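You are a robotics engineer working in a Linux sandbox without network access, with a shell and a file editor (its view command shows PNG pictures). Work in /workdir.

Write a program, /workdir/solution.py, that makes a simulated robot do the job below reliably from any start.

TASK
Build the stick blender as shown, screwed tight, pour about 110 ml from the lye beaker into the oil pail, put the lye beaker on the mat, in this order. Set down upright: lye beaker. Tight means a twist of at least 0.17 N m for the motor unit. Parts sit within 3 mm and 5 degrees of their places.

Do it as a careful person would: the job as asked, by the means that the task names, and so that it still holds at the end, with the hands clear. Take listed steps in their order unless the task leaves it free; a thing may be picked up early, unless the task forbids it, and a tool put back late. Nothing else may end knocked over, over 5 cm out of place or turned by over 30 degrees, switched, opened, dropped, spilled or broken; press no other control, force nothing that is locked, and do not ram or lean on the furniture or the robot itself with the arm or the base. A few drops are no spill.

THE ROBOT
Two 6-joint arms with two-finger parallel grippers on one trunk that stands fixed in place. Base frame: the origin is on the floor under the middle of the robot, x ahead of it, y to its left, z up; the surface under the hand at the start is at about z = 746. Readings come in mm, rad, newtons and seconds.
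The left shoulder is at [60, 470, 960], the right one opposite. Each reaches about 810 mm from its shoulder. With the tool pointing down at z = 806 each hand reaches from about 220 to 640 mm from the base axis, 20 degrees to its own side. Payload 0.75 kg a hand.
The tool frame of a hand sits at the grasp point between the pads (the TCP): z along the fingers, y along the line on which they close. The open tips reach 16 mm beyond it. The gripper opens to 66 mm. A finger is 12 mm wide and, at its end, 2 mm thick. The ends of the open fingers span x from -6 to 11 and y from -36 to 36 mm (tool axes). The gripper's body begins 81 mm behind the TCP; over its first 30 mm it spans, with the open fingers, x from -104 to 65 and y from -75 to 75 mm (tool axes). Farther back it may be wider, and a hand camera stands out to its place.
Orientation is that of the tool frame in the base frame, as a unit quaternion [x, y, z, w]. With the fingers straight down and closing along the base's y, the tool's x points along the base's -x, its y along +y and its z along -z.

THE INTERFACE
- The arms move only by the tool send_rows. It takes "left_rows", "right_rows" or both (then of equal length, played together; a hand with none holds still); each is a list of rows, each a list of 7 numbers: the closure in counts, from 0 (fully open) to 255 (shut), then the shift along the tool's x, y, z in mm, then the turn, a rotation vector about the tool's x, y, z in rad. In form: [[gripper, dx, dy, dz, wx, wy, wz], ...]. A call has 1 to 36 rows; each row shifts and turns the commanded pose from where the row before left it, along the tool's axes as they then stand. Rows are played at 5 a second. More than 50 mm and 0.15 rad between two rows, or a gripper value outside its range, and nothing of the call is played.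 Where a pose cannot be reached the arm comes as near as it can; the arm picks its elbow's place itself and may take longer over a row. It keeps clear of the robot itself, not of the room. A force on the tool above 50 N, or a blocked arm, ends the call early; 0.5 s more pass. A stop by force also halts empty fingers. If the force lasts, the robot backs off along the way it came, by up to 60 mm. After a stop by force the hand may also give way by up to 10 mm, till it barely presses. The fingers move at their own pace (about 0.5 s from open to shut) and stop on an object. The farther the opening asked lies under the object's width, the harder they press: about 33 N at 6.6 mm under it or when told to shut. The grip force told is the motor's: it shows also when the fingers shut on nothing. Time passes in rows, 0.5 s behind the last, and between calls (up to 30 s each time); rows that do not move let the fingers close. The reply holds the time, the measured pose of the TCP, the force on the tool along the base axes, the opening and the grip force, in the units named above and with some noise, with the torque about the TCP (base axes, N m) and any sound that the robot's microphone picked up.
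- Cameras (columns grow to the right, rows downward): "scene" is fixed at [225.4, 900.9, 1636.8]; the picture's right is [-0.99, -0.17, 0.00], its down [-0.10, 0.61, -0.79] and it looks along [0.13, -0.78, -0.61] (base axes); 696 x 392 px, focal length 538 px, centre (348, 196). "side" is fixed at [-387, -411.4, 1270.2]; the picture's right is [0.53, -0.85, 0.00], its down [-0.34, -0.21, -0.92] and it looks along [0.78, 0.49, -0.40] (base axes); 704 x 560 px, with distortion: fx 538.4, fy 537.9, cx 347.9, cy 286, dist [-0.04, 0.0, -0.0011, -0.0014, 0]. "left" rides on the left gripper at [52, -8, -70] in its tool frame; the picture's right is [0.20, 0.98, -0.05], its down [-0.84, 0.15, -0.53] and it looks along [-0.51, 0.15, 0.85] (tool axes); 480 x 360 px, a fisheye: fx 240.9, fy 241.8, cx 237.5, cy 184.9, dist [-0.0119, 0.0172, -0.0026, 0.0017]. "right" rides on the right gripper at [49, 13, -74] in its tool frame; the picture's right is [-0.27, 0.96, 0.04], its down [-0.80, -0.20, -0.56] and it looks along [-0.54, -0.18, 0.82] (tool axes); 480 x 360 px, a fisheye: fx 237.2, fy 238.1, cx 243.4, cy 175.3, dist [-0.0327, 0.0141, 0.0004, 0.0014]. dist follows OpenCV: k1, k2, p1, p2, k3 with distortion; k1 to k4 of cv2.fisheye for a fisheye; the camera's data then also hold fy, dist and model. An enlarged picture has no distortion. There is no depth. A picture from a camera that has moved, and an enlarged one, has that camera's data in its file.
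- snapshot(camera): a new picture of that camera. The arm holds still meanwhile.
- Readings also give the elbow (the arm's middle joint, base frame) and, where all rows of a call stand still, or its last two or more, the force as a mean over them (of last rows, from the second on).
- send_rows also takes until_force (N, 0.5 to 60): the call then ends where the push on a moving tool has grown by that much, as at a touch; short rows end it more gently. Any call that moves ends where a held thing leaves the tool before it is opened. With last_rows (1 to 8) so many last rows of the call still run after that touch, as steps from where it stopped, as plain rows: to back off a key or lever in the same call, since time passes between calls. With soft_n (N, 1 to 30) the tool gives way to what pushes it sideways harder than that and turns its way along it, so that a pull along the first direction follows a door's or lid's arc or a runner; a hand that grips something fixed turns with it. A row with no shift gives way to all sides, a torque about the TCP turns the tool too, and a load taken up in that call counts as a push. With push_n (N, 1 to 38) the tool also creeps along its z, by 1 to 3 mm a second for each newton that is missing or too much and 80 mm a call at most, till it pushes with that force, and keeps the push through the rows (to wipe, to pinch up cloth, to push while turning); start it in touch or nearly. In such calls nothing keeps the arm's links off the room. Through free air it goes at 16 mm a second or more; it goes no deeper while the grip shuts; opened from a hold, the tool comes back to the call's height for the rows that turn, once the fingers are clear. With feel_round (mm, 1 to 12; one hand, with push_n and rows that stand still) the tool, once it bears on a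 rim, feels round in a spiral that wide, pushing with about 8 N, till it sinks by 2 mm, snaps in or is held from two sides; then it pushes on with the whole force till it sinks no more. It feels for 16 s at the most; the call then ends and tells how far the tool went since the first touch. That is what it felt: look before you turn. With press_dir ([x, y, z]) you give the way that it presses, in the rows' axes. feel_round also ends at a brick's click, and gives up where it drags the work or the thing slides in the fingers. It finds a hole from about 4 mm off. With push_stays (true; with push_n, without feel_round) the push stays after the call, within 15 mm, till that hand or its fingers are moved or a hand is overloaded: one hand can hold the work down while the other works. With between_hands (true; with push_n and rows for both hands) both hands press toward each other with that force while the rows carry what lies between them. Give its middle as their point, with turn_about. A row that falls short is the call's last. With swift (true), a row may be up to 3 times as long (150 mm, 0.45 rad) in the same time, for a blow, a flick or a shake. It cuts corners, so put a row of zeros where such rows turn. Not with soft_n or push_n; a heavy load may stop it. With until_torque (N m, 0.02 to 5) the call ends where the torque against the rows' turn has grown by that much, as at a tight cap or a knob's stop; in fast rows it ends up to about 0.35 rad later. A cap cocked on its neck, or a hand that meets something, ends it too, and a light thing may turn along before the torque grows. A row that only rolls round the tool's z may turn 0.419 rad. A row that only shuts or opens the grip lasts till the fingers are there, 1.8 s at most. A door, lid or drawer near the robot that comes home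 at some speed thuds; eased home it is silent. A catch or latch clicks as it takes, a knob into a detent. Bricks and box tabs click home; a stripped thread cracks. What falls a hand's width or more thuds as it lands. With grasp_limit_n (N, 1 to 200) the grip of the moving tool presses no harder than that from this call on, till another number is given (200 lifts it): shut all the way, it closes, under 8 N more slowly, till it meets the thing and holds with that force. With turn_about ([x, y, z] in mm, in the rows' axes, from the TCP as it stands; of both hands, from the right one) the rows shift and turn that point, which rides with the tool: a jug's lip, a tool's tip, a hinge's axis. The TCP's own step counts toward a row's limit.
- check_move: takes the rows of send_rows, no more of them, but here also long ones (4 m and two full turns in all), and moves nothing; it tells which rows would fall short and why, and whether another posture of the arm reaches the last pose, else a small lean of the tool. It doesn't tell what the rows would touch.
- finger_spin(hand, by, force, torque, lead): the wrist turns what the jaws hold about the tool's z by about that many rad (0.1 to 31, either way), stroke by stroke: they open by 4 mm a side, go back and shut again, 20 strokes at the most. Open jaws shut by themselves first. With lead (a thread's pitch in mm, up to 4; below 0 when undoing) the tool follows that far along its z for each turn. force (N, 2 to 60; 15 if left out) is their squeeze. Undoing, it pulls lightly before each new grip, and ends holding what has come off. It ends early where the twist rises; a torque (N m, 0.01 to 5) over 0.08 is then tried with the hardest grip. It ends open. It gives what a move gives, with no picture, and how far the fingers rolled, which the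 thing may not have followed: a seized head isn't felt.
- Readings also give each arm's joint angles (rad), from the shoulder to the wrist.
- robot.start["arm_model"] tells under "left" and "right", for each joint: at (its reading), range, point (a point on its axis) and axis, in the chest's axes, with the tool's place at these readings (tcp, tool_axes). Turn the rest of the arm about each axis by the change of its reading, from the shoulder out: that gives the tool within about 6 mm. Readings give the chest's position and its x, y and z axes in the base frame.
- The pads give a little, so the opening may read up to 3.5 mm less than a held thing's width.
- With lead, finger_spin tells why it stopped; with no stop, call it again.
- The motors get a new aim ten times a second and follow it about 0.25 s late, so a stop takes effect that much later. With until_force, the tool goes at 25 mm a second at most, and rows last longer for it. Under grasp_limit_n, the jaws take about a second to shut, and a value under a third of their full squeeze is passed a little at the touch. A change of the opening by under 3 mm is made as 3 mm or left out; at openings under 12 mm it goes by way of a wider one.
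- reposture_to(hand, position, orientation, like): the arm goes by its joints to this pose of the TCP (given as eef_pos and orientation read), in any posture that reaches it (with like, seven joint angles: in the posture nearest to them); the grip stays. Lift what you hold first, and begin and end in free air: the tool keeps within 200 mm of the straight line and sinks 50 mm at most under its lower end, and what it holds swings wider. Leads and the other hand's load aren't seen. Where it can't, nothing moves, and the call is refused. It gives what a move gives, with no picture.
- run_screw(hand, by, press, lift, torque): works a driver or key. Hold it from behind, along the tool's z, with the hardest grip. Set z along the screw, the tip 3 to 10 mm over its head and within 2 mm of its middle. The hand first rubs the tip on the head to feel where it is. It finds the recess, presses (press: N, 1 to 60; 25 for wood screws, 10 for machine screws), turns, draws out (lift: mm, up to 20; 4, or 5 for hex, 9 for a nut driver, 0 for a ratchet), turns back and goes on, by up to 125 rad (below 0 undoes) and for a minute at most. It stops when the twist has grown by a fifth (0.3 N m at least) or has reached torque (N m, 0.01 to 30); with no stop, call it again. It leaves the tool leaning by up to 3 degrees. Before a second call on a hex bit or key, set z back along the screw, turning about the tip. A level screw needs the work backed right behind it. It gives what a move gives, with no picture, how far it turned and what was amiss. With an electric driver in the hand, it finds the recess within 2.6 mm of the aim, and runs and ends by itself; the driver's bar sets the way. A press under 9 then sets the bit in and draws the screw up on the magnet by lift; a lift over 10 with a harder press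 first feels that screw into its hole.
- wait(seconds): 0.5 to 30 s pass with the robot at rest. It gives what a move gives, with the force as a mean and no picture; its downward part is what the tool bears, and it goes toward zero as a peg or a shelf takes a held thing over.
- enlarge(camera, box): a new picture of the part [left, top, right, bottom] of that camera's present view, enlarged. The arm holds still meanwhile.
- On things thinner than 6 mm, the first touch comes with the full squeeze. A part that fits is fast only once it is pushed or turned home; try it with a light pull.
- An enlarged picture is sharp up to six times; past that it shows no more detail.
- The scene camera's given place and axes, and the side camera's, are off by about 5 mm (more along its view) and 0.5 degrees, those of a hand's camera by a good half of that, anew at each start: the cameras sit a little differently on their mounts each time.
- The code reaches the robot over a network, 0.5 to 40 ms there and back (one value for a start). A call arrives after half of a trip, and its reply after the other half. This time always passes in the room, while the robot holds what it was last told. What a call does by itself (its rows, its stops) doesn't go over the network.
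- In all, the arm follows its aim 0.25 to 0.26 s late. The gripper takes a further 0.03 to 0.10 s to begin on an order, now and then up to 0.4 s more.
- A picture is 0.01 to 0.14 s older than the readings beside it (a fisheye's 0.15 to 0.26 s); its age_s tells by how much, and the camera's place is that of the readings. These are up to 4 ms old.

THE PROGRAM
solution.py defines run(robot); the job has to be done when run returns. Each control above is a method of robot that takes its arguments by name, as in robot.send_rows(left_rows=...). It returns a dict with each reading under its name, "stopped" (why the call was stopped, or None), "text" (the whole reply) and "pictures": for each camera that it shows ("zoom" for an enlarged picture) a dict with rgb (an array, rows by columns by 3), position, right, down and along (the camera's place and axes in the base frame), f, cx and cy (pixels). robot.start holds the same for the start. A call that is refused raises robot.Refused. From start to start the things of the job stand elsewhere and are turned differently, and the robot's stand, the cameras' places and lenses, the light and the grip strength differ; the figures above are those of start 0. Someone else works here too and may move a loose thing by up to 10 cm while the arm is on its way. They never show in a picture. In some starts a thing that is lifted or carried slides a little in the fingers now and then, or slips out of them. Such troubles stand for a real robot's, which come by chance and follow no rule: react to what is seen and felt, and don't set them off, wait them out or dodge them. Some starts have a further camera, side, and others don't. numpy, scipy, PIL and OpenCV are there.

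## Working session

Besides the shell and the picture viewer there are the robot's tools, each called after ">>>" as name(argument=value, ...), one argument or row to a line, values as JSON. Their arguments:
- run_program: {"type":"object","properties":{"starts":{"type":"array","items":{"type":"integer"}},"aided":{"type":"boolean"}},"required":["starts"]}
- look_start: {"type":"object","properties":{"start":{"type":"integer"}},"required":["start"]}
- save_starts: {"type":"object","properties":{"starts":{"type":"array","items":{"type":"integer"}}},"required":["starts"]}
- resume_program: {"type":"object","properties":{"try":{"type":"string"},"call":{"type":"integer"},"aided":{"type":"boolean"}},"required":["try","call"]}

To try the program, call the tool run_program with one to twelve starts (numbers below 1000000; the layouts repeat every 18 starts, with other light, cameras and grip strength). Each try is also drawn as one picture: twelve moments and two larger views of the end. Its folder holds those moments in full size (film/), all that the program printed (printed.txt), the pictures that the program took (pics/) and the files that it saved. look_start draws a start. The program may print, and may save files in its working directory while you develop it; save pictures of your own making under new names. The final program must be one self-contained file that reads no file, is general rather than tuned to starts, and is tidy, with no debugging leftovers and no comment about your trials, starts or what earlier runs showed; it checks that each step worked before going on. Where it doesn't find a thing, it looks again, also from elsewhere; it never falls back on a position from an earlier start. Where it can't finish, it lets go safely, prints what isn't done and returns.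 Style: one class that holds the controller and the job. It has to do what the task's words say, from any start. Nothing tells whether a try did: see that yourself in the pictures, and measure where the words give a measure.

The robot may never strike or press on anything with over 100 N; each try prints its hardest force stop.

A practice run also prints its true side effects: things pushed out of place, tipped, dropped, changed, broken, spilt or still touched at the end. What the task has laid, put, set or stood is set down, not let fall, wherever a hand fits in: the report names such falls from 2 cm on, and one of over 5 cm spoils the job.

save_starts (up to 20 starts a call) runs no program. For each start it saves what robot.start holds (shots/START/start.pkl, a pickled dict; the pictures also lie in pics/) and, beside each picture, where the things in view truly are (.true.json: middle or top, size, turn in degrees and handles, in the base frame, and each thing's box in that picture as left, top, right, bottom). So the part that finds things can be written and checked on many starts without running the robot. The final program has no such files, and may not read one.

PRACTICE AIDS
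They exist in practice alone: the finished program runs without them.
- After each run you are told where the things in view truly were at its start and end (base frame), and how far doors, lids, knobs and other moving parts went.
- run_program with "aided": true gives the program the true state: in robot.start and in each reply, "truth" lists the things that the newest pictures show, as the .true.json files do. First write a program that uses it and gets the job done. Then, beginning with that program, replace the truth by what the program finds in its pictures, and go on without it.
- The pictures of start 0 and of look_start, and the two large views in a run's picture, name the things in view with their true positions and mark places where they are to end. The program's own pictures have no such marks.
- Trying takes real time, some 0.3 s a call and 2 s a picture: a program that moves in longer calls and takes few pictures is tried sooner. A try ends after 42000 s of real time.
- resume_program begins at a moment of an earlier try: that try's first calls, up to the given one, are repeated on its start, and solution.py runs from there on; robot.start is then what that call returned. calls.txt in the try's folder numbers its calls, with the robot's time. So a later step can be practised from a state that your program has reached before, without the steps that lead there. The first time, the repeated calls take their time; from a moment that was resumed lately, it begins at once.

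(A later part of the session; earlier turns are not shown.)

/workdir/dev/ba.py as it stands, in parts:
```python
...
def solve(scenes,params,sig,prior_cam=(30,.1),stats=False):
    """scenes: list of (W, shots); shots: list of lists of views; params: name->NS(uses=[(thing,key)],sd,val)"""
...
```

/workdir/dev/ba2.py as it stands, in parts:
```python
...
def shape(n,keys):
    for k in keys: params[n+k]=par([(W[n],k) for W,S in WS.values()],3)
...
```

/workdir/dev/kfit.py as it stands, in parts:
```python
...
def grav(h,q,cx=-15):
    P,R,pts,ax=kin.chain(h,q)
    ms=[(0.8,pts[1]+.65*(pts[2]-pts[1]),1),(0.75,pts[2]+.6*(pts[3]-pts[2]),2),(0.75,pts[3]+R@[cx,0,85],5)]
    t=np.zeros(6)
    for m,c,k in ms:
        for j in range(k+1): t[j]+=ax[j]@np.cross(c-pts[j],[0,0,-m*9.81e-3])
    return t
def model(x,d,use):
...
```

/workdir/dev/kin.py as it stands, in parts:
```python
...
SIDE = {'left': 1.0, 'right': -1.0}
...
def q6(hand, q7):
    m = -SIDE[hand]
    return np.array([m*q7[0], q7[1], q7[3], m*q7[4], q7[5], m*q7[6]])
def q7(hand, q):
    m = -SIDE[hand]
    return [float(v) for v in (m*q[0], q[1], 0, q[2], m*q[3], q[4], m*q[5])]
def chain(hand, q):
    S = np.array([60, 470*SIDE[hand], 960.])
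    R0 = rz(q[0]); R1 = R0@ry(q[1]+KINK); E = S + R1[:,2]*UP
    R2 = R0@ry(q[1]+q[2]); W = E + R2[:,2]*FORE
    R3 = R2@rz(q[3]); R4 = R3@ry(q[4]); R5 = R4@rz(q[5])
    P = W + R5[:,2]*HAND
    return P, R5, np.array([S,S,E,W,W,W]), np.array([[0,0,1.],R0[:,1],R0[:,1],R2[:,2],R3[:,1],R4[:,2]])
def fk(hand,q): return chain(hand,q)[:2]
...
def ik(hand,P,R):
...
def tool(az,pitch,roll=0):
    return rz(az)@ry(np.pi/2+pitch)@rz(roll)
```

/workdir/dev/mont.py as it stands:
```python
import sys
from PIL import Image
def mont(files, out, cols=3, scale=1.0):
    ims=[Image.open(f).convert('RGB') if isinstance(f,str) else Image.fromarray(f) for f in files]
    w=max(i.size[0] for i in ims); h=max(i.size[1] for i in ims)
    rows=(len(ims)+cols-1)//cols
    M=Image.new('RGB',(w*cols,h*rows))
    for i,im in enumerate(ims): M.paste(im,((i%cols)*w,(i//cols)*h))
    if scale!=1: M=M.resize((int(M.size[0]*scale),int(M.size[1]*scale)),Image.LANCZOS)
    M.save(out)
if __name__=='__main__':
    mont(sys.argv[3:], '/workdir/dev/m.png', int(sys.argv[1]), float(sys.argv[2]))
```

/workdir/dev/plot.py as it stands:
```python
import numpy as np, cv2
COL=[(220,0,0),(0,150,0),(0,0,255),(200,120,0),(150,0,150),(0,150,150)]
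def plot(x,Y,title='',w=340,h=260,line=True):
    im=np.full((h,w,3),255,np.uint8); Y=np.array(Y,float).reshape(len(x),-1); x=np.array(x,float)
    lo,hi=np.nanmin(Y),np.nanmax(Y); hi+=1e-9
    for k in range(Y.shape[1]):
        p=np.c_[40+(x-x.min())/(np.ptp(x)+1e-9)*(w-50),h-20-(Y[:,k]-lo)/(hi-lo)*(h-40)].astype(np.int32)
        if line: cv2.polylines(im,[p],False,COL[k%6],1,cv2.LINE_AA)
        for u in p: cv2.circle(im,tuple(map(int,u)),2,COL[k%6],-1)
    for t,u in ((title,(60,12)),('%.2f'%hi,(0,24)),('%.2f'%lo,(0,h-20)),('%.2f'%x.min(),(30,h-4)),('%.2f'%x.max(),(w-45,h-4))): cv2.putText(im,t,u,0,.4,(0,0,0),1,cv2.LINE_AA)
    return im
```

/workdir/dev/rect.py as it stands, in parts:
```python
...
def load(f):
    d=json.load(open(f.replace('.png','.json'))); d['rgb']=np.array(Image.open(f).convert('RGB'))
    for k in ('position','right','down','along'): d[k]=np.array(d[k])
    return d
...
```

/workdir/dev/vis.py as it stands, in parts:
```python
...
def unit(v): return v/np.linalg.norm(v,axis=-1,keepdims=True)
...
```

```bash
cd /workdir/dev; cat > kfit4.py <<'EOF'
from kfit import *
from plot import plot
for s in (3,12,15,'sweep'):
    D=pickle.load(open(f'h{s}.pkl','rb')) if s!='sweep' else pickle.load(open('sweep.pkl','rb'))+pickle.load(open('h3.pkl','rb'))
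    for h in ('left','right')[:1 if s=='sweep' else 2]:
        E=[d for d in D if d['h']==h and (s=='sweep' or d['sd']<.9 and d['good']>.5)]
        for d in E:
            d['t']=grav(h,d['q']); d['L']=np.linalg.cholesky(np.linalg.inv(4*np.linalg.inv(d['H'])+np.diag([.15**2]*3+[.0003**2]*3))).T
        for use in ('o','co','cob'):
            sd=np.r_[[.1]*6,[.03]*3,[.005]*3,[.003,.005,.02,.02,.02],[.03]*3,[.05]*6,[.15]*3,[.03]*24]
            r=least_squares(lambda x:np.concatenate([d['L']@model(np.r_[x,[0]*24],d,use) for d in E]+[x/sd[:29]]),np.zeros(29),x_scale=sd[:29],max_nfev=10)
            e=np.array([model(np.r_[r.x,[0]*24],d,use) for d in E]); x=np.degrees(r.x)
            print(s,h,use,'chi %.2f pos %.2f rot %.2f'%(np.sqrt(2*r.cost/len(E)/6),np.sqrt((e[:,:3]**2).mean()),np.degrees(np.sqrt((e[:,3:]**2).mean()))), *( ['off',x[:6],'c',x[12:17],'o',r.x[26:29]*100,'m',r.x[6:9]*100,x[9:12]] if use=='co' else ['b',x[17:20]] if use=='cob' else []))
mont([plot([d['q'][j] for d in E[16*j:16*j+16]],e[16*j:16*j+16,:3],f'j{j}') for j in range(6)],'m.png',6)
EOF
export OMP_NUM_THREADS=1 OPENBLAS_NUM_THREADS=1; python3 kfit4.py
```

```text
3 left o chi 0.97 pos 0.43 rot 0.07
3 left co chi 0.87 pos 0.38 rot 0.06 off [-0.52 -0.21  0.47  1.77  1.67 -1.51] c [0.   0.06 0.42 0.24 0.2 ] o [ 7.97 -2.15  1.39] m [ 2.4  -1.56  1.11] [-0.   -0.32  0.02]
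3 left cob chi 0.86 pos 0.38 rot 0.06 b [-0.03  0.01  0.02]
3 right o chi 0.98 pos 0.73 rot 0.09
3 right co chi 0.84 pos 0.67 rot 0.08 off [ 1.63  0.26 -0.46 -4.65 -0.63 -0.79] c [ 0.01  0.    0.19 -0.04  0.03] o [-3.87  1.89 -0.59] m [ 0.63 -0.65  4.78] [-0.11 -0.26  0.  ]
3 right cob chi 0.84 pos 0.67 rot 0.08 b [-0.01 -0.01 -0.  ]
12 left o chi 0.67 pos 0.36 rot 0.05
12 left co chi 0.66 pos 0.36 rot 0.05 off [-0.04 -0.23  0.34  0.33  1.48 -1.64] c [-0.   -0.03  0.08  0.1   0.4 ] o [ 5.77 -0.52 -0.05] m [-2.88 -4.77  5.63] [-0.11 -0.02  0.03]
12 left cob chi 0.66 pos 0.36 rot 0.05 b [-0.01  0.    0.04]
12 right o chi 1.00 pos 0.48 rot 0.05
12 right co chi 0.92 pos 0.48 rot 0.05 off [-0.96 -0.02 -0.71  3.38 -1.84  2.28] c [ 0.01  0.19  0.01 -0.02 -0.75] o [-5.92 -2.87  1.08] m [-3.91 -4.29  2.57] [0.16 0.25 0.05]
12 right cob chi 0.91 pos 0.48 rot 0.05 b [ 0.   -0.   -0.05]
15 left o chi 1.33 pos 0.83 rot 0.15
15 left co chi 1.28 pos 0.78 rot 0.14 off [-0.37  0.1  -0.37  1.32 -0.46  0.71] c [ 0.02  0.12 -0.08 -0.09  0.3 ] o [-1.06 -0.87 -0.05] m [-2.41 -2.04  2.69] [-0.28  0.16  0.03]
15 left cob chi 1.28 pos 0.78 rot 0.14 b [ 0.01 -0.    0.03]
15 right o chi 0.96 pos 0.79 rot 0.11
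15 right co chi 0.91 pos 0.78 rot 0.11 off [ 0.15  0.27 -0.36 -0.46 -1.04 -0.1 ] c [0.   0.11 0.18 0.07 0.07] o [-2.44  0.86  2.89] m [-2.67 -2.34  4.79] [-0.04 -0.39  0.  ]
15 right cob chi 0.91 pos 0.78 rot 0.11 b [-0.   -0.01  0.01]
sweep left o chi 0.64 pos 0.25 rot 0.04
sweep left co chi 0.61 pos 0.24 rot 0.04 off [-0.57 -0.13  0.5   1.78  1.69 -1.58] c [-0.01  0.03  0.28  0.17  0.48] o [ 8.15 -1.51  1.43] m [ 2.49 -1.72  1.29] [-0.02 -0.27  0.04]
sweep left cob chi 0.61 pos 0.24 rot 0.04 b [-0.01  0.01  0.02]
```

View /workdir/dev/m.png

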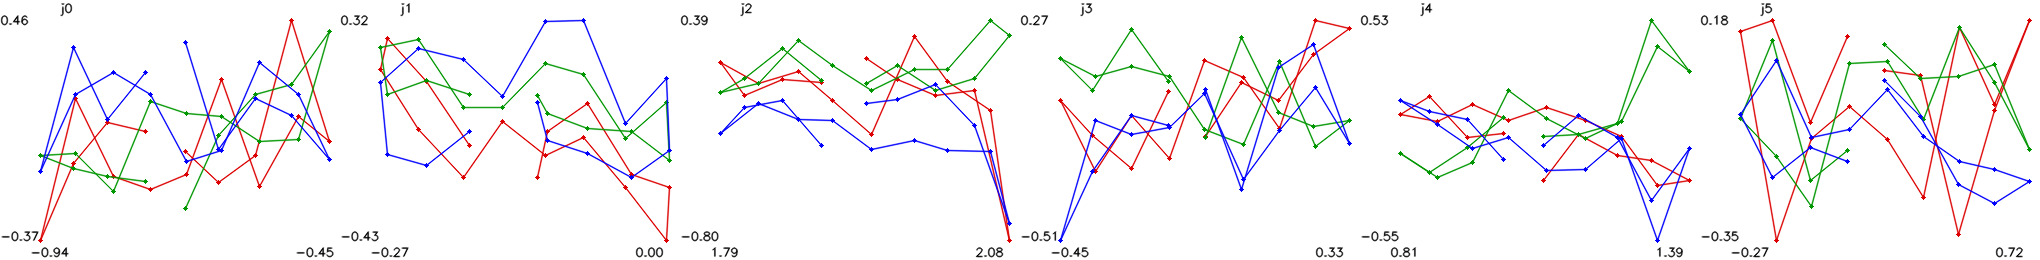

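```bash
cd /workdir
cd dev; cat > ffit.py <<'EOF'
from kfit import *
from plot import plot
ims=[]
for r in ('004_start3','004_start12','004_start15','005_start3'):
    T,log=pickle.load(open(f'../runs/{r}/log.pkl','rb'))
    for h in ('left','right'):
        rows=[];prev=None
        for i,l in enumerate(log):
            if l[1]=='reposture_to' and l[2]['hand']==h:
                qc=kin.q6(h,l[2]['like']); w=log[i+1][3] if i+1<len(log) and log[i+1][1]=='wait' else l[3]; q=kin.q6(h,w[h+'_joint angles'])
                if prev is not None: rows.append((qc-q,grav(h,q),q-prev,q-kin.q6(h,l[3][h+'_joint angles'])))
                prev=q
        if len(rows)<5: continue
        e,t,d,late=map(np.array,zip(*rows)); out=[]
        for j in range(6):
            k=abs(d[:,j])>.02; sg=np.sign(d[k,j]); A=np.c_[t[k,j],sg,sg*abs(t[k,j])]
            x=np.linalg.lstsq(A,e[k,j]*1e3,rcond=None)[0]; out.append('%s %.1f'%(x.round(1),(A@x-e[k,j]*1e3).std()))
            if h=='left' and r[4:]=='start3': ims.append(plot(t[k,j] if j else d[k,j],np.c_[np.where(sg>0,e[k,j],np.nan),np.where(sg<0,e[k,j],np.nan)]*1e3,f'j{j}',line=False))
        print(r,h,' | '.join(out),'late',(abs(late).mean(0)*1e3).round(1))
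mont(ims,'m.png',6)
EOF
python3 ffit.py 2>&1 | grep -v -i "warn\|p=np"
```

```text
004_start3 left [0.  3.5 0. ] 1.7 | [-3.7 11.   1.6] 2.1 | [-1.9 13.7 -1.5] 2.5 | [-9.8  2.5  0.2] 3.2 | [-3.5  4.7  1.5] 2.8 | [   1.     5.2 -104.2] 3.4 late [1.  1.9 2.7 1.6 1.2 2.3]
004_start3 right [0. 3. 0.] 1.7 | [-3.9  9.9  1.1] 2.9 | [ -1.4 -72.5  21.4] 5.6 | [-10.7   3.4  -2.6] 2.6 | [-11.3   4.4  -2.5] 3.7 | [-13.9   1.3 139.9] 3.6 late [1.1 1.8 2.3 2.2 2.  2.6]
004_start12 left [0.  2.8 0. ] 2.1 | [-3.6 12.8  1. ] 1.9 | [-1.3 12.1 -1.6] 3.0 | [-14.    1.4   3. ] 2.7 | [-6.2  2.2  5.7] 3.3 | [15.7  3.6 82.8] 3.0 late [1.3 1.5 3.  2.  1.3 2.5]
004_start12 right [0.  4.5 0. ] 2.3 | [-3.6 11.3  1.3] 1.7 | [-1.7 32.1 -6.9] 1.9 | [-18.7   3.9  -5.2] 3.4 | [-6.3  3.  -1.1] 2.7 | [-125.7    4.3  137.9] 3.8 late [0.8 1.4 2.2 2.  2.  1.7]
004_start15 left [0.  2.4 0. ] 2.4 | [-3.4 10.   1. ] 2.3 | [-1.5 -5.9  3.4] 2.2 | [-13.    1.2  -0.9] 3.3 | [-8.9  2.3  6.3] 2.7 | [-116.8    4.1  -70.9] 3.9 late [1.4 1.3 2.4 2.3 1.5 2.5]
004_start15 right [0.  2.7 0. ] 1.5 | [-4.  12.2  1. ] 2.7 | [ -1.2 -82.   24. ] 5.5 | [-8.3  0.4  8.4] 2.7 | [-15.    2.2  -0.9] 3.5 | [27.9  1.5 86.1] 3.1 late [1.3 1.  1.5 2.6 1.2 2.2]
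005_start3 left [0.  3.7 0. ] 1.6 | [-3.7 11.6  1.2] 1.5 | [-1.6  9.5 -0.7] 1.4 | [-16.6   0.9  11.3] 1.9 | [-4.9  4.1  6.5] 1.9 | [ 59.2   4.6 -56.8] 2.7 late [0.3 0.2 0.2 0.7 0.4 0.5]
```

View /workdir/dev/m.png

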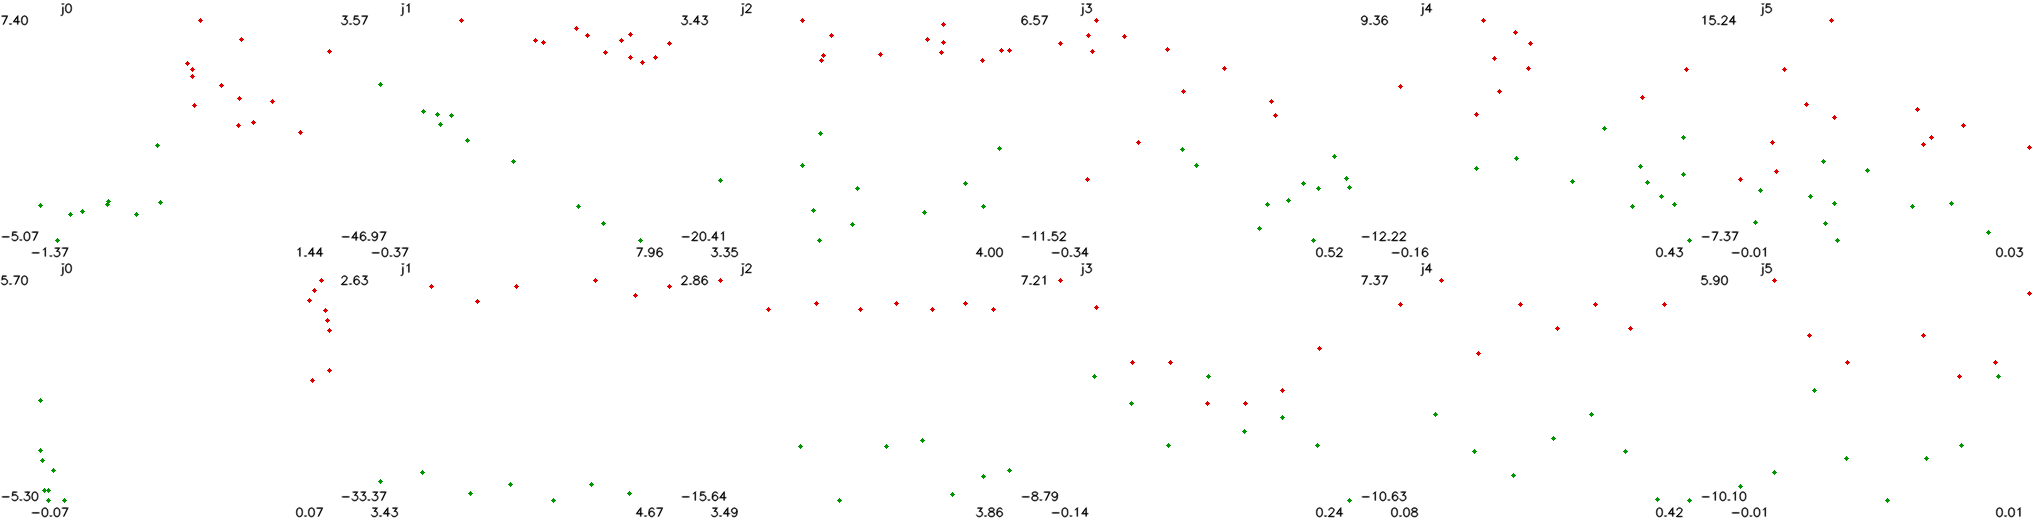

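```bash
cd /workdir/dev; cat > ffit2.py <<'EOF'
from kfit import *
def basis(h,q):
    P,R,pts,ax=kin.chain(h,q); dn=np.array([0,0,-1.]); B=np.zeros((6,6))
    up=unit(pts[2]-pts[1]); fo=unit(pts[3]-pts[2])
    for i,(v,k) in enumerate([(up,1),(np.cross(ax[1],up),1),(fo,2),(np.cross(ax[1],fo),2),(R[:,2],5),(R[:,0],5)]):
        B[:k+1,i]=ax[:k+1]@np.cross(v,dn)
    return B
ALL=[]
for r in ('004_start3','004_start12','004_start15','005_start3'):
    T,log=pickle.load(open(f'../runs/{r}/log.pkl','rb'))
    for h in ('left','right'):
        rows=[];prev=None
        for i,l in enumerate(log[:-1]):
            if l[1]=='reposture_to' and l[2]['hand']==h and log[i+1][1]=='wait':
                qc=kin.q6(h,l[2]['like']); w=log[i+1][3]; q=kin.q6(h,w[h+'_joint angles'])
                P,R,pts,ax=kin.chain(h,q); tau=np.cross(ax,P-pts)@np.array(w.get(h+'_mean force',w[h+'_contact_force']))/1e3+ax@w[h+'_ft_torque']
                rows.append((qc-q,basis(h,q),tau,q-(q if prev is None else prev))); prev=q
        if len(rows)<5: continue
        e,B,tau,d=map(np.array,zip(*rows)); ALL+=rows
        A=np.concatenate([-e[:,:,None]*np.eye(6),-B],2); w=np.array([1,1,1,3,3,8])[None,:,None]
        x=np.linalg.lstsq((A*w).reshape(-1,12),(tau*w[...,0]).ravel(),rcond=None)[0]
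        print(r,h,'K',x[:6].round(1),'g',x[6:],'res',(A@x-tau).std(0))
e,B,tau,d=map(np.array,zip(*ALL)); A=np.concatenate([-e[:,:,None]*np.eye(6),-B],2)
x=np.linalg.lstsq((A*w).reshape(-1,12),(tau*w[...,0]).ravel(),rcond=None)[0]; print(x); t=B@x[6:]
for j in range(6):
    k=abs(d[:,j])>.03; sg=np.sign(d[k,j]); f=(x[j]*e[k,j]+t[k,j])
    A=np.c_[sg,sg*abs(x[j]*e[k,j])]; y=np.linalg.lstsq(A,f,rcond=None)[0]
    A2=np.c_[sg,sg*abs(t[k,j]),t[k,j]]; y2=np.linalg.lstsq(A2,f,rcond=None)[0]
    print(j,y,(A@y-f).std()/x[j]*1e3,y2,(A2@y2-f).std()/x[j]*1e3)
EOF
python3 ffit2.py
```

```text
004_start3 left K [  15.1   -4.5  400.   -64.7 -168.5    1.8] g [-1.43 -2.86  2.38 -4.14 -1.41 -0.06] res [1.04 0.63 1.34 0.53 2.29 0.03]
004_start3 right K [ 65.9   6.3 271.8 -13.1 -41.1   3.3] g [ 0.27 -1.41  0.22 -4.45  0.38  0.58] res [0.84 0.76 1.58 0.46 1.62 0.09]
004_start12 left K [ 20.    1.2 414.9  48.  119.3  -0.5] g [-0.49 -2.22  1.17 -4.04  0.95  0.04] res [1.   0.63 1.75 0.47 2.34 0.03]
004_start12 right K [ 45.4  -5.  373.5   0.9   6.7  -1.2] g [-0.08 -2.65  2.37  1.15  0.55  0.41] res [0.94 0.64 1.53 0.47 1.78 0.08]
004_start15 left K [ 31.5 -20.2 464.3 -19.3   3.3  -0.1] g [-1.29 -2.62  1.75 -3.53 -0.24  0.02] res [0.97 0.5  1.19 0.44 2.33 0.03]
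004_start15 right K [ 93.2   6.7 269.6   8.7  -7.3   2.6] g [ 0.81 -1.3   0.31 -3.38  0.67  0.51] res [0.82 0.81 1.4  0.47 1.67 0.07]
005_start3 left K [ 58.   37.2 389.8  14.8   6.3   3.1] g [-4.04 -1.33  1.51 -2.84 -0.01 -0.19] res [0.2  0.59 1.09 0.1  1.06 0.03]
[ 46.54  18.48 354.69  -2.62 -19.4   -0.25  -0.57  -1.72   1.28  -3.45  -0.13  -0.01]
0 [-0.01  1.  ] 0.8752876923718292 [0.15 0.   0.  ] 1.9084343332604516
1 [-0.25  0.65] 31.61979998548773 [ 0.31 -0.36  0.82] 8.179842000939091
2 [2.02 0.18] 4.071301632944378 [ 1.66  0.51 -0.19] 4.103502288094808
3 [-0.01  1.65] -9.563725891753108 [-0.01  0.02  0.76] -3.131901510722239
4 [-0.02 -0.51] -3.086511384425055 [-0.07 -0.1  -0.28] -3.464000591722325
5 [ 0.   -1.27] -6.856265710179701 [-0.   -0.14  1.09] -3.8230804074293006
```

```bash
cd /workdir
cat > dev/ctl.py <<'EOF'
from types import SimpleNamespace as NS
def turn(v): return Rot.from_rotvec(v).as_matrix()
def rotvec(R): return Rot.from_matrix(R).as_rotvec()
def grav(h,q):
    P,R,pts,ax=chain(h,q); t=np.zeros(6)
    for m,c,k in [(0.8,pts[1]+.65*(pts[2]-pts[1]),2),(0.75,pts[2]+.6*(pts[3]-pts[2]),3),(0.75,pts[3]+R@[-15,0,85],6)]:
        t[:k]+=(ax[:k]*np.cross(c-pts[:k],[0,0,-m*9.81e-3])).sum(1)
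    return t
def jac(h,q):
    P,R,pts,ax=chain(h,q); return np.vstack([np.cross(ax,P-pts).T,ax.T])
SOFT=np.array([5,3.7,1.6,12,8,10])*1e-3; DRY=np.array([3.5,11.5,7,3,4,4.5])*1e-3; LOADED=np.array([0,1.2,0,0,0,0])*1e-3
class Ctl:
    def __init__(s,robot):
        s.robot=robot; s.n=0; s.f=open('log.txt','w'); s.log=[]
        s.arm={h:NS(q=None,cmd=None,grip=0,off=np.zeros(6),base=np.zeros(3),bias=np.zeros((2,6)),way=np.ones(6)) for h in SIDE}
        s.read(robot.start if 'left_eef_pos' in robot.start else robot.wait(seconds=.5))
    def say(s,*a): print(s.n,*a,file=s.f,flush=True)
    def read(s,r):
        s.r=r
        for h,a in s.arm.items():
            q=q6(h,r[h+'_joint angles']); P,R=fk(h,q)
            w=np.array([1/.1]*3+[1/.001]*3); J=jac(h,q)*w[:,None]
            e=np.r_[r[h+'_eef_pos']-P,rotvec(Rot.from_quat(r[h+'_orientation']).as_matrix()@R.T)]*w
            a.q=q+np.linalg.solve(J.T@J+np.eye(6)/.0004**2,J.T@e); a.gap=r[h+'_finger_gap']; a.force=np.array(r[h+'_contact_force'])
    def call(s,name,**kw):
        r=getattr(s.robot,name)(**kw); s.n+=1
        if 'left_eef_pos' in r: s.read(r)
        s.log.append((s.n,name,kw,{k:v for k,v in r.items() if k!='pictures'},{h:(a.q,a.cmd) for h,a in s.arm.items()}))
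        extra=[l for l in r['text'].split('\n') if not l.startswith(('t:','left_','right_','chest','left joints','right joints','taken')) and 'times; it has' not in l]
        if r['stopped'] or extra: s.say('   !!',name,r['stopped'],extra)
        return r
    def pose(s,h,q=None):
        a=s.arm[h]; P,R=fk(h,(a.q if q is None else q)+a.off); return P+a.base,R
    def joints(s,h,P,R,near=None):
        a=s.arm[h]; near=a.q if near is None else near
        return min((q-a.off for q in ik(h,P-a.base,R)),key=lambda q:abs(q-near).sum())
    def jump(s,h,q):
        P,R=fk(h,q); s.arm[h].cmd=q
        s.call('reposture_to',hand=h,position=list(P),orientation=list(Rot.from_matrix(R).as_quat()),like=q7(h,q))
    def play(s,h,cmds,**kw):
        a=s.arm[h]; rows=[]; P,R=fk(h,a.cmd)
        for c in cmds:
            P1,R1=fk(h,c); n=int(max(np.linalg.norm(P1-P)/40,np.linalg.norm(rotvec(R.T@R1))/.12))+1
            for k in range(1,n+1):
                P1,R1=fk(h,a.cmd+(c-a.cmd)*k/n); rows.append([a.grip,*(R.T@(P1-P)).tolist(),*rotvec(R.T@R1).tolist()]); P,R=P1,R1
            a.cmd=c
        for i in range(0,len(rows),36): r=s.call('send_rows',**{h+'_rows':rows[i:i+36]},**kw)
        return r
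    def lead(s,h,q,way):
        t=grav(h,q); return -SOFT*t+way*(DRY+LOADED*abs(t))+np.where(way>0,*s.arm[h].bias)
    def follow(s,h,path,learn=True,rest=2,extra=0):
        a=s.arm[h]; q=q0=a.q; cmds=[]; way=a.way
        for q1 in path:
            new=np.where(abs(q1-q)>3e-4,np.sign(q1-q),way)
            if not cmds and (new!=way).any(): cmds.append(np.where(new!=way,q+s.lead(h,q,new)-new*.002+extra,a.cmd))
            way=new; cmds.append(q1+s.lead(h,q1,way)+extra); q=q1
        a.way=way; r=s.play(h,cmds+cmds[-1:]*rest)
        if learn:
            a.bias[(way<0).astype(int),np.arange(6)]+=.7*(q-a.q)
        return r
    def line(s,h,P,R,step=15,**kw):
        P0,R0=s.pose(h); w=rotvec(R@R0.T); n=int(max(np.linalg.norm(P-P0)/step,np.linalg.norm(w)/(step/200)))+1
        path=[s.arm[h].q]
        for k in range(1,n+1): path.append(s.joints(h,P0+(P-P0)*k/n,turn(w*k/n)@R0,path[-1]))
        return s.follow(h,path[1:],**kw)
    def err(s,h,P,R):
        P0,R0=s.pose(h); return P0-P,np.degrees(rotvec(R0@R.T))
    def settle(s,h,P,R,tol=.3,n=6,verbose=False):
        for k in range(n):
            e=s.err(h,P,R)
            if verbose: s.say('  settle',*e,(s.arm[h].q-s.joints(h,P,R))*1e3)
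            if np.linalg.norm(e[0])<tol and np.linalg.norm(e[1])<tol: break
            s.line(h,P,R)
        return k
    def grip(s,h,g,**kw):
        s.arm[h].grip=g; return s.play(h,[s.arm[h].cmd]*2,**kw)
    def truth(s,*names):
        T={}
        for c in ('scene','side'):
            T.update({t['name']:t for t in s.call('snapshot',camera=c)['truth']})
            if all(n in T for n in names) and names: break
        for n in names: s.say('  truth',T.get(n))
        return T
    def zoom(s,cam,X,size):
        c=s.call('snapshot',camera=cam)['pictures'][cam]; p=np.array(X)-c['position']; y=np.array([p@c['right'],p@c['down'],p@c['along']])
        r=np.hypot(*y[:2]); u=y[:2]*(np.arctan2(r,y[2])/r if c.get('model')=='fisheye' else 1/y[2])*c['f']+[c['cx'],c['cy']]; w=size/2*c['f']/np.linalg.norm(p)
        H,W=c['rgb'].shape[:2]
        try: s.call('enlarge',camera=cam,box=np.clip([*(u-w),*(u+w)],0,[W,H,W,H]).tolist()); s.say('  zoom',cam)
        except s.robot.Refused as e: s.say('  zoom refused',cam)
    def cal3(s):
        a=s.arm['left']; a.off=np.radians([-.57,-.13+.1,.5+1.0,1.78,1.69+.05,-1.58]); a.base=np.array([8.15,-1.51,1.43])
        a.off=np.radians([-.57,-.13-.04,.5+.11,1.78,1.69+.05,-1.58])
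        a=s.arm['right']; a.off=np.radians([1.63,.26+.04,-.46,-4.65,-.63,-.79]); a.base=np.array([-3.87,1.89,-.59])
np.set_printoptions(precision=2,suppress=True,linewidth=200)
def run(robot):
    c=Ctl(robot)
    try: job(c)
    finally: pickle.dump(c.log,open('log.pkl','wb'))
EOF
cat > dev/e4.py <<'EOF'
def job(c):
    c.cal3(); h='left'; R=tool(-0.5,0.75); P=np.array([442,83,1000.])
    c.jump('right',ik('right',np.array([330,-480,1100.]),tool(0,1.0))[0])
    c.jump(h,c.joints(h,P,R))
    for d in ([0,0,-50],[2,0,0],[0,2,0],[-1,-1,0],[0,0,2],[0,0,-100],[1,-1,0]):
        P=P+d; c.say('move',d); c.line(h,P,R); c.settle(h,P,R,.2,verbose=True)
    for k in range(8):
        P=P+[0,0,-5]; c.line(h,P,R); c.say('down',*c.err(h,P,R),c.arm[h].force)
    c.grip(h,255); P=np.array([442,83,800.]); c.settle(h,P,R)
    for k in range(22):
        P=P+[0,0,-1.5]; c.line(h,P,R,learn=False); c.say('touch',P[2],*c.err(h,P,R),c.r['left_mean force'],(c.arm[h].cmd-c.arm[h].q)*1e3)
EOF
cat dev/kin.py dev/ctl.py dev/e4.py > solution.py
```

```text
(no output)
```

>>> run_program(
  starts=[3],
  aided=true,
)

```text
start 3: the program ran to its end; ended at 116 s after 84 calls; force stops 0; side effects: none; picture: runs/006_start3/film.png
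truly, at the start (base frame, mm): beater rod middle [270.0, 382.0, 822.0], turned 62.0 degrees; blender shaft middle [263.0, 10.0, 819.0], turned -174.0 degrees; drive coupling middle [425.0, 392.0, 759.0], turned 95.0 degrees; motor unit middle [454.0, 273.0, 776.0], turned -17.0 degrees; battery pack middle [300.0, 90.0, 773.0], turned -52.0 degrees; lye beaker middle [345.0, -174.0, 797.0], turned 52.0 degrees; oil pail middle [483.0, -119.0, 797.0], turned 90.0 degrees; mat top [520.0, -259.0, 752.0], turned -80.0 degrees
truly, at the end (base frame, mm): beater rod middle [270.0, 382.0, 822.0], turned 62.0 degrees; blender shaft middle [263.0, 10.0, 819.0], turned -174.0 degrees; drive coupling middle [425.0, 392.0, 759.0], turned 95.0 degrees; motor unit middle [454.0, 273.0, 776.0], turned -17.0 degrees; battery pack middle [300.0, 90.0, 773.0], turned -52.0 degrees; lye beaker middle [345.0, -174.0, 797.0], turned 52.0 degrees; oil pail middle [483.0, -119.0, 797.0], turned 90.0 degrees; mat top [520.0, -259.0, 752.0], turned -80.0 degrees; leaflet middle [740.0, 91.0, 878.0], turned -73.0 degrees
```

```bash
cd /workdir; cat runs/006_start3/log.txt
```

```text
2 move [0, 0, -50]
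3   settle [-0.33 -0.73  0.93] [ 0.12 -0.16 -0.13] [-2.21 -0.5  -2.    1.46  2.88  1.74]
4   settle [-0.53  0.77 -1.52] [-0.23  0.54  0.  ] [  3.5   -0.66   3.28 -19.58  -5.79  13.73]
5   settle [-0.25 -0.72  0.02] [-0.51  0.39  0.58] [ -1.33   1.33  -3.    -5.56   2.64 -10.28]
6   settle [-0.46  0.07 -0.61] [ 0.32 -0.25 -0.27] [-1.58  0.23  2.62 10.43 -0.15 -3.23]
7   settle [-0.4  -0.48  0.19] [ 0.63 -0.42 -0.85] [-0.84 -0.48  0.67  1.49 -1.78 17.86]
8   settle [ 0.02 -0.28  0.17] [-0.02 -0.14 -0.12] [-0.23 -0.13  0.8   5.29 -2.3  -3.21]
9 move [2, 0, 0]
10   settle [-0.43  0.5   0.35] [-0.18 -0.04  0.16] [ -0.54  -2.6    3.86   8.01  -1.14 -11.67]
11   settle [-0.02 -0.62  0.41] [ 0.09  0.18 -0.06] [ -0.11   0.94  -4.97 -15.86   3.72  16.3 ]
12   settle [-0.04  0.34  1.15] [-0.14  0.29  0.33] [  0.33  -2.01  -3.16 -14.99   5.93   8.23]
13   settle [ 0.2   0.88 -0.31] [-0.15  0.06  0.26] [ 1.04 -0.83  2.71  5.07 -0.85 -9.67]
14   settle [ 0.09  0.99 -0.36] [ 0.11 -0.07 -0.01] [ 1.04 -1.21  3.35  5.02 -1.01 -2.74]
15   settle [-0.03  0.92 -0.45] [ 0.11 -0.04 -0.04] [ 0.99 -1.14  3.25  3.03 -1.05 -0.76]
16 move [0, 2, 0]
17   settle [ 0.22 -0.57 -0.74] [-0.08  0.05 -0.04] [ 0.31  2.54 -1.14 -0.21 -2.46 -0.7 ]
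18   settle [-0.15  0.06 -0.08] [-0.01 -0.26  0.08] [ -1.86  -0.22   2.96  18.77  -0.43 -18.79]
19   settle [0.5  0.77 0.25] [ 0.39 -0.24 -0.27] [ 1.22 -0.87  0.63  1.9   0.86  8.21]
20   settle [ 0.32 -0.87  0.87] [-0.29  0.03  0.21] [-0.78  0.77 -3.41 -0.03  0.93 -5.7 ]
21   settle [ 0.2  -1.28  1.31] [-0.02 -0.1  -0.19] [-0.84  0.43 -4.66 -5.23  0.68  8.13]
22   settle [-1.81 -0.5  -0.89] [-0.12  0.55 -0.07] [ -0.93  -0.89   0.64 -22.82  -0.26  16.54]
23 move [-1, -1, 0]
24   settle [ 0.59  0.55 -0.69] [0.09 0.15 0.01] [ 2.29  1.34 -1.08 -8.05  0.02  8.81]
25   settle [ 0.03  1.14 -0.27] [ 0.16 -0.11  0.11] [ 0.1  -1.27  3.12  8.2   1.83 -6.81]
26   settle [-0.39  0.28 -0.94] [ 0.02 -0.03  0.  ] [-0.58  0.29  3.29  7.84 -1.72 -8.24]
27   settle [ 0.2  -0.75  0.57] [-0.01 -0.12 -0.07] [-0.87  0.78 -2.26  2.26  0.31 -0.75]
28   settle [ 0.78  1.15 -0.  ] [ 0.08 -0.   -0.11] [ 3.64 -1.24  1.54 -4.85 -2.71  9.15]
29   settle [ 0.32  0.11 -0.07] [-0.11  0.19 -0.07] [  2.47  -0.01  -0.77 -11.72  -2.83  11.13]
30 move [0, 0, 2]
31   settle [-1.96 -0.44 -1.97] [0.16 0.19 0.17] [ -5.23   1.88   2.26   5.43   5.04 -11.15]
32   settle [-0.97 -0.92  0.29] [ 0.06  0.14 -0.08] [-2.39 -0.04 -2.52 -9.65  3.47  8.73]
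33   settle [0.98 0.5  1.65] [-0.2  -0.23  0.1 ] [ 1.74 -2.55  0.51  7.39 -1.76 -7.08]
34   settle [0.91 0.95 1.35] [ 0.14 -0.06  0.14] [ 1.59 -1.81 -2.48 -4.63  5.22  6.83]
35   settle [1.26 0.5  0.62] [ 0.15 -0.23  0.24] [ 0.25  1.17 -2.86  9.1   5.04 -7.43]
36   settle [ 0.15 -1.    0.61] [-0.13 -0.2  -0.31] [ 0.09  0.1  -0.13  4.17 -5.67 -0.3 ]
37 move [0, 0, -100]
38   settle [ 0.12 -1.01  1.47] [-0.19 -0.48  0.18] [ -3.9   -0.36  -0.01  22.22   8.27 -25.17]
39   settle [-0.4  -1.13  0.26] [ 0.02 -0.34 -0.13] [ -3.45   1.24  -0.12  17.17   4.38 -15.21]
40   settle [-0.24  0.02 -0.26] [-0.03  0.1   0.03] [-0.01  0.06  0.25 -2.59 -0.9   1.06]
41   settle [ 0.39  2.73 -1.51] [0.39 0.48 0.41] [  3.4   -0.17   0.23 -38.72   1.17  35.93]
42   settle [ 0.28 -0.07  0.36] [-0.17 -0.07  0.13] [  0.02  -0.15   0.26   8.3    0.9  -11.04]
43   settle [-0.79 -0.31 -0.58] [-0.09  0.33 -0.12] [ 0.57 -0.23  0.23 -9.65 -5.82  8.02]
44 move [1, -1, 0]
45   settle [ 0.05 -0.37  0.44] [-0.05 -0.23 -0.2 ] [ -0.16  -0.4    1.38  17.74  -0.51 -14.11]
46   settle [ 0.05 -0.37  0.44] [-0.05 -0.23 -0.2 ] [ -0.16  -0.4    1.38  17.74  -0.51 -14.11]
47   settle [ 0.12  1.07 -0.37] [0.23 0.17 0.23] [  0.52  -0.35  -0.72 -22.33   2.63  20.79]
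48   settle [0.78 0.47 0.65] [ 0.22 -0.23 -0.05] [ 0.64 -0.63 -0.75 -1.43  2.94  6.71]
49   settle [ 0.95 -0.2   1.2 ] [-0.4  -0.35  0.19] [  0.24  -0.54   1.43  31.79   2.67 -35.07]
50   settle [-0.89 -0.96 -0.12] [-0.44  0.2  -0.05] [ -0.39  -0.34   1.69  12.58  -5.66 -18.25]
52 down [0.41 0.23 0.37] [ 0.01 -0.1   0.11] [0.9 0.9 1.9]
53 down [-0.22 -0.08 -0.25] [ 0.13  0.11 -0.08] [-0.2 -0.9  4.3]
54 down [-0.45  0.1   0.65] [-0.2  -0.02  0.01] [0.6 1.7 3.1]
55 down [-0.58  1.65 -1.16] [0.42 0.28 0.14] [-5.3  7.3  6. ]
56 down [ 0.64 -1.31  1.89] [-0.46 -0.32  0.03] [-2.6  3.9  5.3]
57 down [-0.58  0.3   0.02] [-0.2   0.08  0.15] [0.1 0.7 2.1]
58 down [-0.59  1.03 -2.58] [ 0.66  0.26 -0.1 ] [-6.4  6.6  6.2]
59 down [ 0.15 -0.41  0.78] [ 0.14 -0.1  -0.15] [-1.1  1.3  4.3]
63 touch 798.5 [0.24 0.06 1.09] [-0.35  0.01  0.22] [-3.29, 4.26, 4.88] [ -1.9    0.73 -11.55   5.89   5.08  -4.1 ]
64 touch 797.0 [-0.16  1.   -0.18] [ 0.63 -0.23 -0.43] [-5.94, 6.99, 5.08] [ -1.66  -0.6  -12.1   18.33   4.69 -16.49]
65 touch 795.5 [-0.25 -0.01  0.93] [-0.21 -0.01 -0.01] [-4.76, 5.62, 5.82] [ -1.52   1.1  -12.6    3.86   6.1   -6.09]
66 touch 794.0 [-0.52 -0.12 -0.82] [ 0.32 -0.32 -0.68] [-4.79, 6.26, 6.42] [ -1.44  -3.24 -12.93 -11.74   4.88  13.06]
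67 touch 792.5 [-0.27  0.02 -0.89] [-0.05  0.1   0.01] [-5.61, 7.02, 5.99] [ -1.37  -3.47 -10.11  -8.62   6.35   8.3 ]
68 touch 791.0 [-0.17 -0.03  0.44] [-0.03  0.09 -0.  ] [-6.02, 7.38, 7.51] [ -1.41  -0.18 -10.1   17.1    7.7  -20.29]
69 touch 789.5 [ 0.31 -0.6   1.93] [-0.21 -0.06 -0.02] [-7.6, 9.14, 10.5] [ -1.55   1.99  -9.72  12.27   7.17 -15.63]
70 touch 788.0 [ 0.66 -0.79  3.37] [-0.34 -0.13  0.05] [-7.23, 9.07, 10.72] [ -1.72   4.8   -9.84  13.84   7.08 -16.12]
71 touch 786.5 [ 0.94 -0.98  4.74] [-0.35 -0.26  0.02] [-8.53, 9.91, 11.91] [ -1.53   7.49  -9.82  17.47   6.6  -21.24]
72 touch 785.0 [ 1.   -1.71  6.2 ] [-0.49 -0.54 -0.06] [-8.08, 9.22, 13.17] [ -0.24   9.49 -10.79   8.26   3.15 -13.12]
73 touch 783.5 [ 1.48 -2.2   7.67] [-0.75 -0.7  -0.05] [-8.27, 9.11, 14.08] [  3.02  11.65 -11.19  -0.78  -2.87  -3.4 ]
74 touch 782.0 [ 1.86 -2.53  9.18] [-0.71 -0.79 -0.25] [-10.38, 8.75, 13.47] [  2.17  14.83 -10.79 -15.99  -0.34   8.85]
75 touch 780.5 [ 1.99 -2.43 10.62] [-1.48 -0.37  0.57] [-12.22, 10.48, 16.12] [  1.88  18.68 -11.39  -7.93   1.23   2.22]
76 touch 779.0 [ 2.53 -3.73 11.85] [-0.7  -1.46 -0.76] [-10.64, 11.07, 17.79] [ -0.83  18.19 -11.81 -17.57  -0.37  15.76]
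77 touch 777.5 [ 2.85 -3.82 13.17] [-0.82 -1.1  -0.08] [-13.63, 12.67, 18.21] [  4.2   21.18  -7.34   6.01  -2.38 -11.98]
78 touch 776.0 [ 3.46 -4.43 14.89] [-1.53 -1.34 -0.27] [-5.65, 5.35, 17.45] [  1.36  23.8   -2.23 -22.79  -3.75  15.1 ]
79 touch 774.5 [ 3.63 -5.12 16.26] [-1.1 -1.4 -0.3] [-12.78, 13.28, 22.24] [ 0.13 26.13 -7.02 -4.38 -1.94 -5.52]
80 touch 773.0 [ 4.33 -5.57 17.71] [-1.56 -1.41 -0.24] [-8.94, 7.13, 20.09] [ 1.81 28.44  2.09 -2.44 -0.58 -6.06]
81 touch 771.5 [ 4.07 -5.52 19.29] [-1.19 -1.58 -0.21] [-3.31, 2.89, 16.67] [  4.48  32.49   2.29   6.91  -2.48 -16.39]
82 touch 770.0 [ 4.38 -5.74 20.53] [-1.95 -1.74  0.01] [-8.73, 8.34, 22.42] [ 3.57 34.2  -2.33 -8.76 -7.93  5.79]
83 touch 768.5 [ 4.65 -5.93 22.15] [-1.45 -1.6   0.24] [-19.22, 18.22, 27.87] [  5.85  38.07  -6.08  27.23  -3.6  -28.4 ]
84 touch 767.0 [ 4.56 -5.83 23.35] [-1.99 -1.74  0.01] [-19.06, 17.84, 31.28] [ 3.2  41.6  -3.64  2.66 -4.45 -6.55]
```

```bash
cd /workdir; cat > dev/e5.py <<'EOF'
def job(c):
    c.cal3(); h='left'; a=c.arm[h]
    c.jump('right',ik('right',np.array([330,-480,1100.]),tool(0,1.0))[0])
    out=[]
    for R in (tool(-0.8,1.15),tool(-0.5,0.75)):
        q=c.joints(h,np.array([442,83,930.]),R); c.jump(h,q); c.say(q)
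        for way in (1,-1):
            w=np.ones(6)*way; base=a.q+c.lead(h,a.q,w)-w*.006
            for k in range(36):
                c.play(h,[base+w*k*.0005]); out.append((a.cmd,a.q))
        for k in range(6): c.play(h,[a.cmd]); out.append((a.cmd,a.q))
        for k in range(6): c.call('wait',seconds=.5); out.append((a.cmd,a.q))
    pickle.dump(out,open('out.pkl','wb'))
EOF
cat dev/kin.py dev/ctl.py dev/e5.py > solution.py
```

```text
(no output)
```

>>> run_program(
  starts=[3],
  aided=true,
)

```text
start 3: the program ran to its end; ended at 135 s after 171 calls; force stops 0; side effects: none; picture: runs/007_start3/film.png
truly, at the start (base frame, mm): beater rod middle [270.0, 382.0, 822.0], turned 62.0 degrees; blender shaft middle [263.0, 10.0, 819.0], turned -174.0 degrees; drive coupling middle [425.0, 392.0, 759.0], turned 95.0 degrees; motor unit middle [454.0, 273.0, 776.0], turned -17.0 degrees; battery pack middle [300.0, 90.0, 773.0], turned -52.0 degrees; lye beaker middle [345.0, -174.0, 797.0], turned 52.0 degrees; oil pail middle [483.0, -119.0, 797.0], turned 90.0 degrees; mat top [520.0, -259.0, 752.0], turned -80.0 degrees
truly, at the end (base frame, mm): beater rod middle [270.0, 382.0, 822.0], turned 62.0 degrees; blender shaft middle [263.0, 10.0, 819.0], turned -174.0 degrees; drive coupling middle [425.0, 392.0, 759.0], turned 95.0 degrees; motor unit middle [454.0, 273.0, 776.0], turned -17.0 degrees; battery pack middle [300.0, 90.0, 773.0], turned -52.0 degrees; lye beaker middle [345.0, -174.0, 797.0], turned 52.0 degrees; oil pail middle [483.0, -119.0, 797.0], turned 90.0 degrees; mat top [520.0, -259.0, 752.0], turned -80.0 degrees; leaflet middle [740.0, 91.0, 878.0], turned -73.0 degrees
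```

```bash
cd /workdir/dev; cat ../runs/007_start3/log.txt; python3 - <<'EOF'
from off import *
from plot import plot
o=np.array(pickle.load(open('../runs/007_start3/out.pkl','rb'))); ims=[]
for part in (o[:84],o[84:]):
    for j in range(6): ims.append(plot(np.arange(84),(part[:,:,j]-part[0,1,j])*1e3,f'j{j}',w=600,h=260))
mont(ims,'m.png',3)
EOF
```

```text
2 [-0.79  0.41  1.5  -0.03  0.78  0.03]
87 [-0.9   0.31  1.83  0.92  0.34 -1.18]
```

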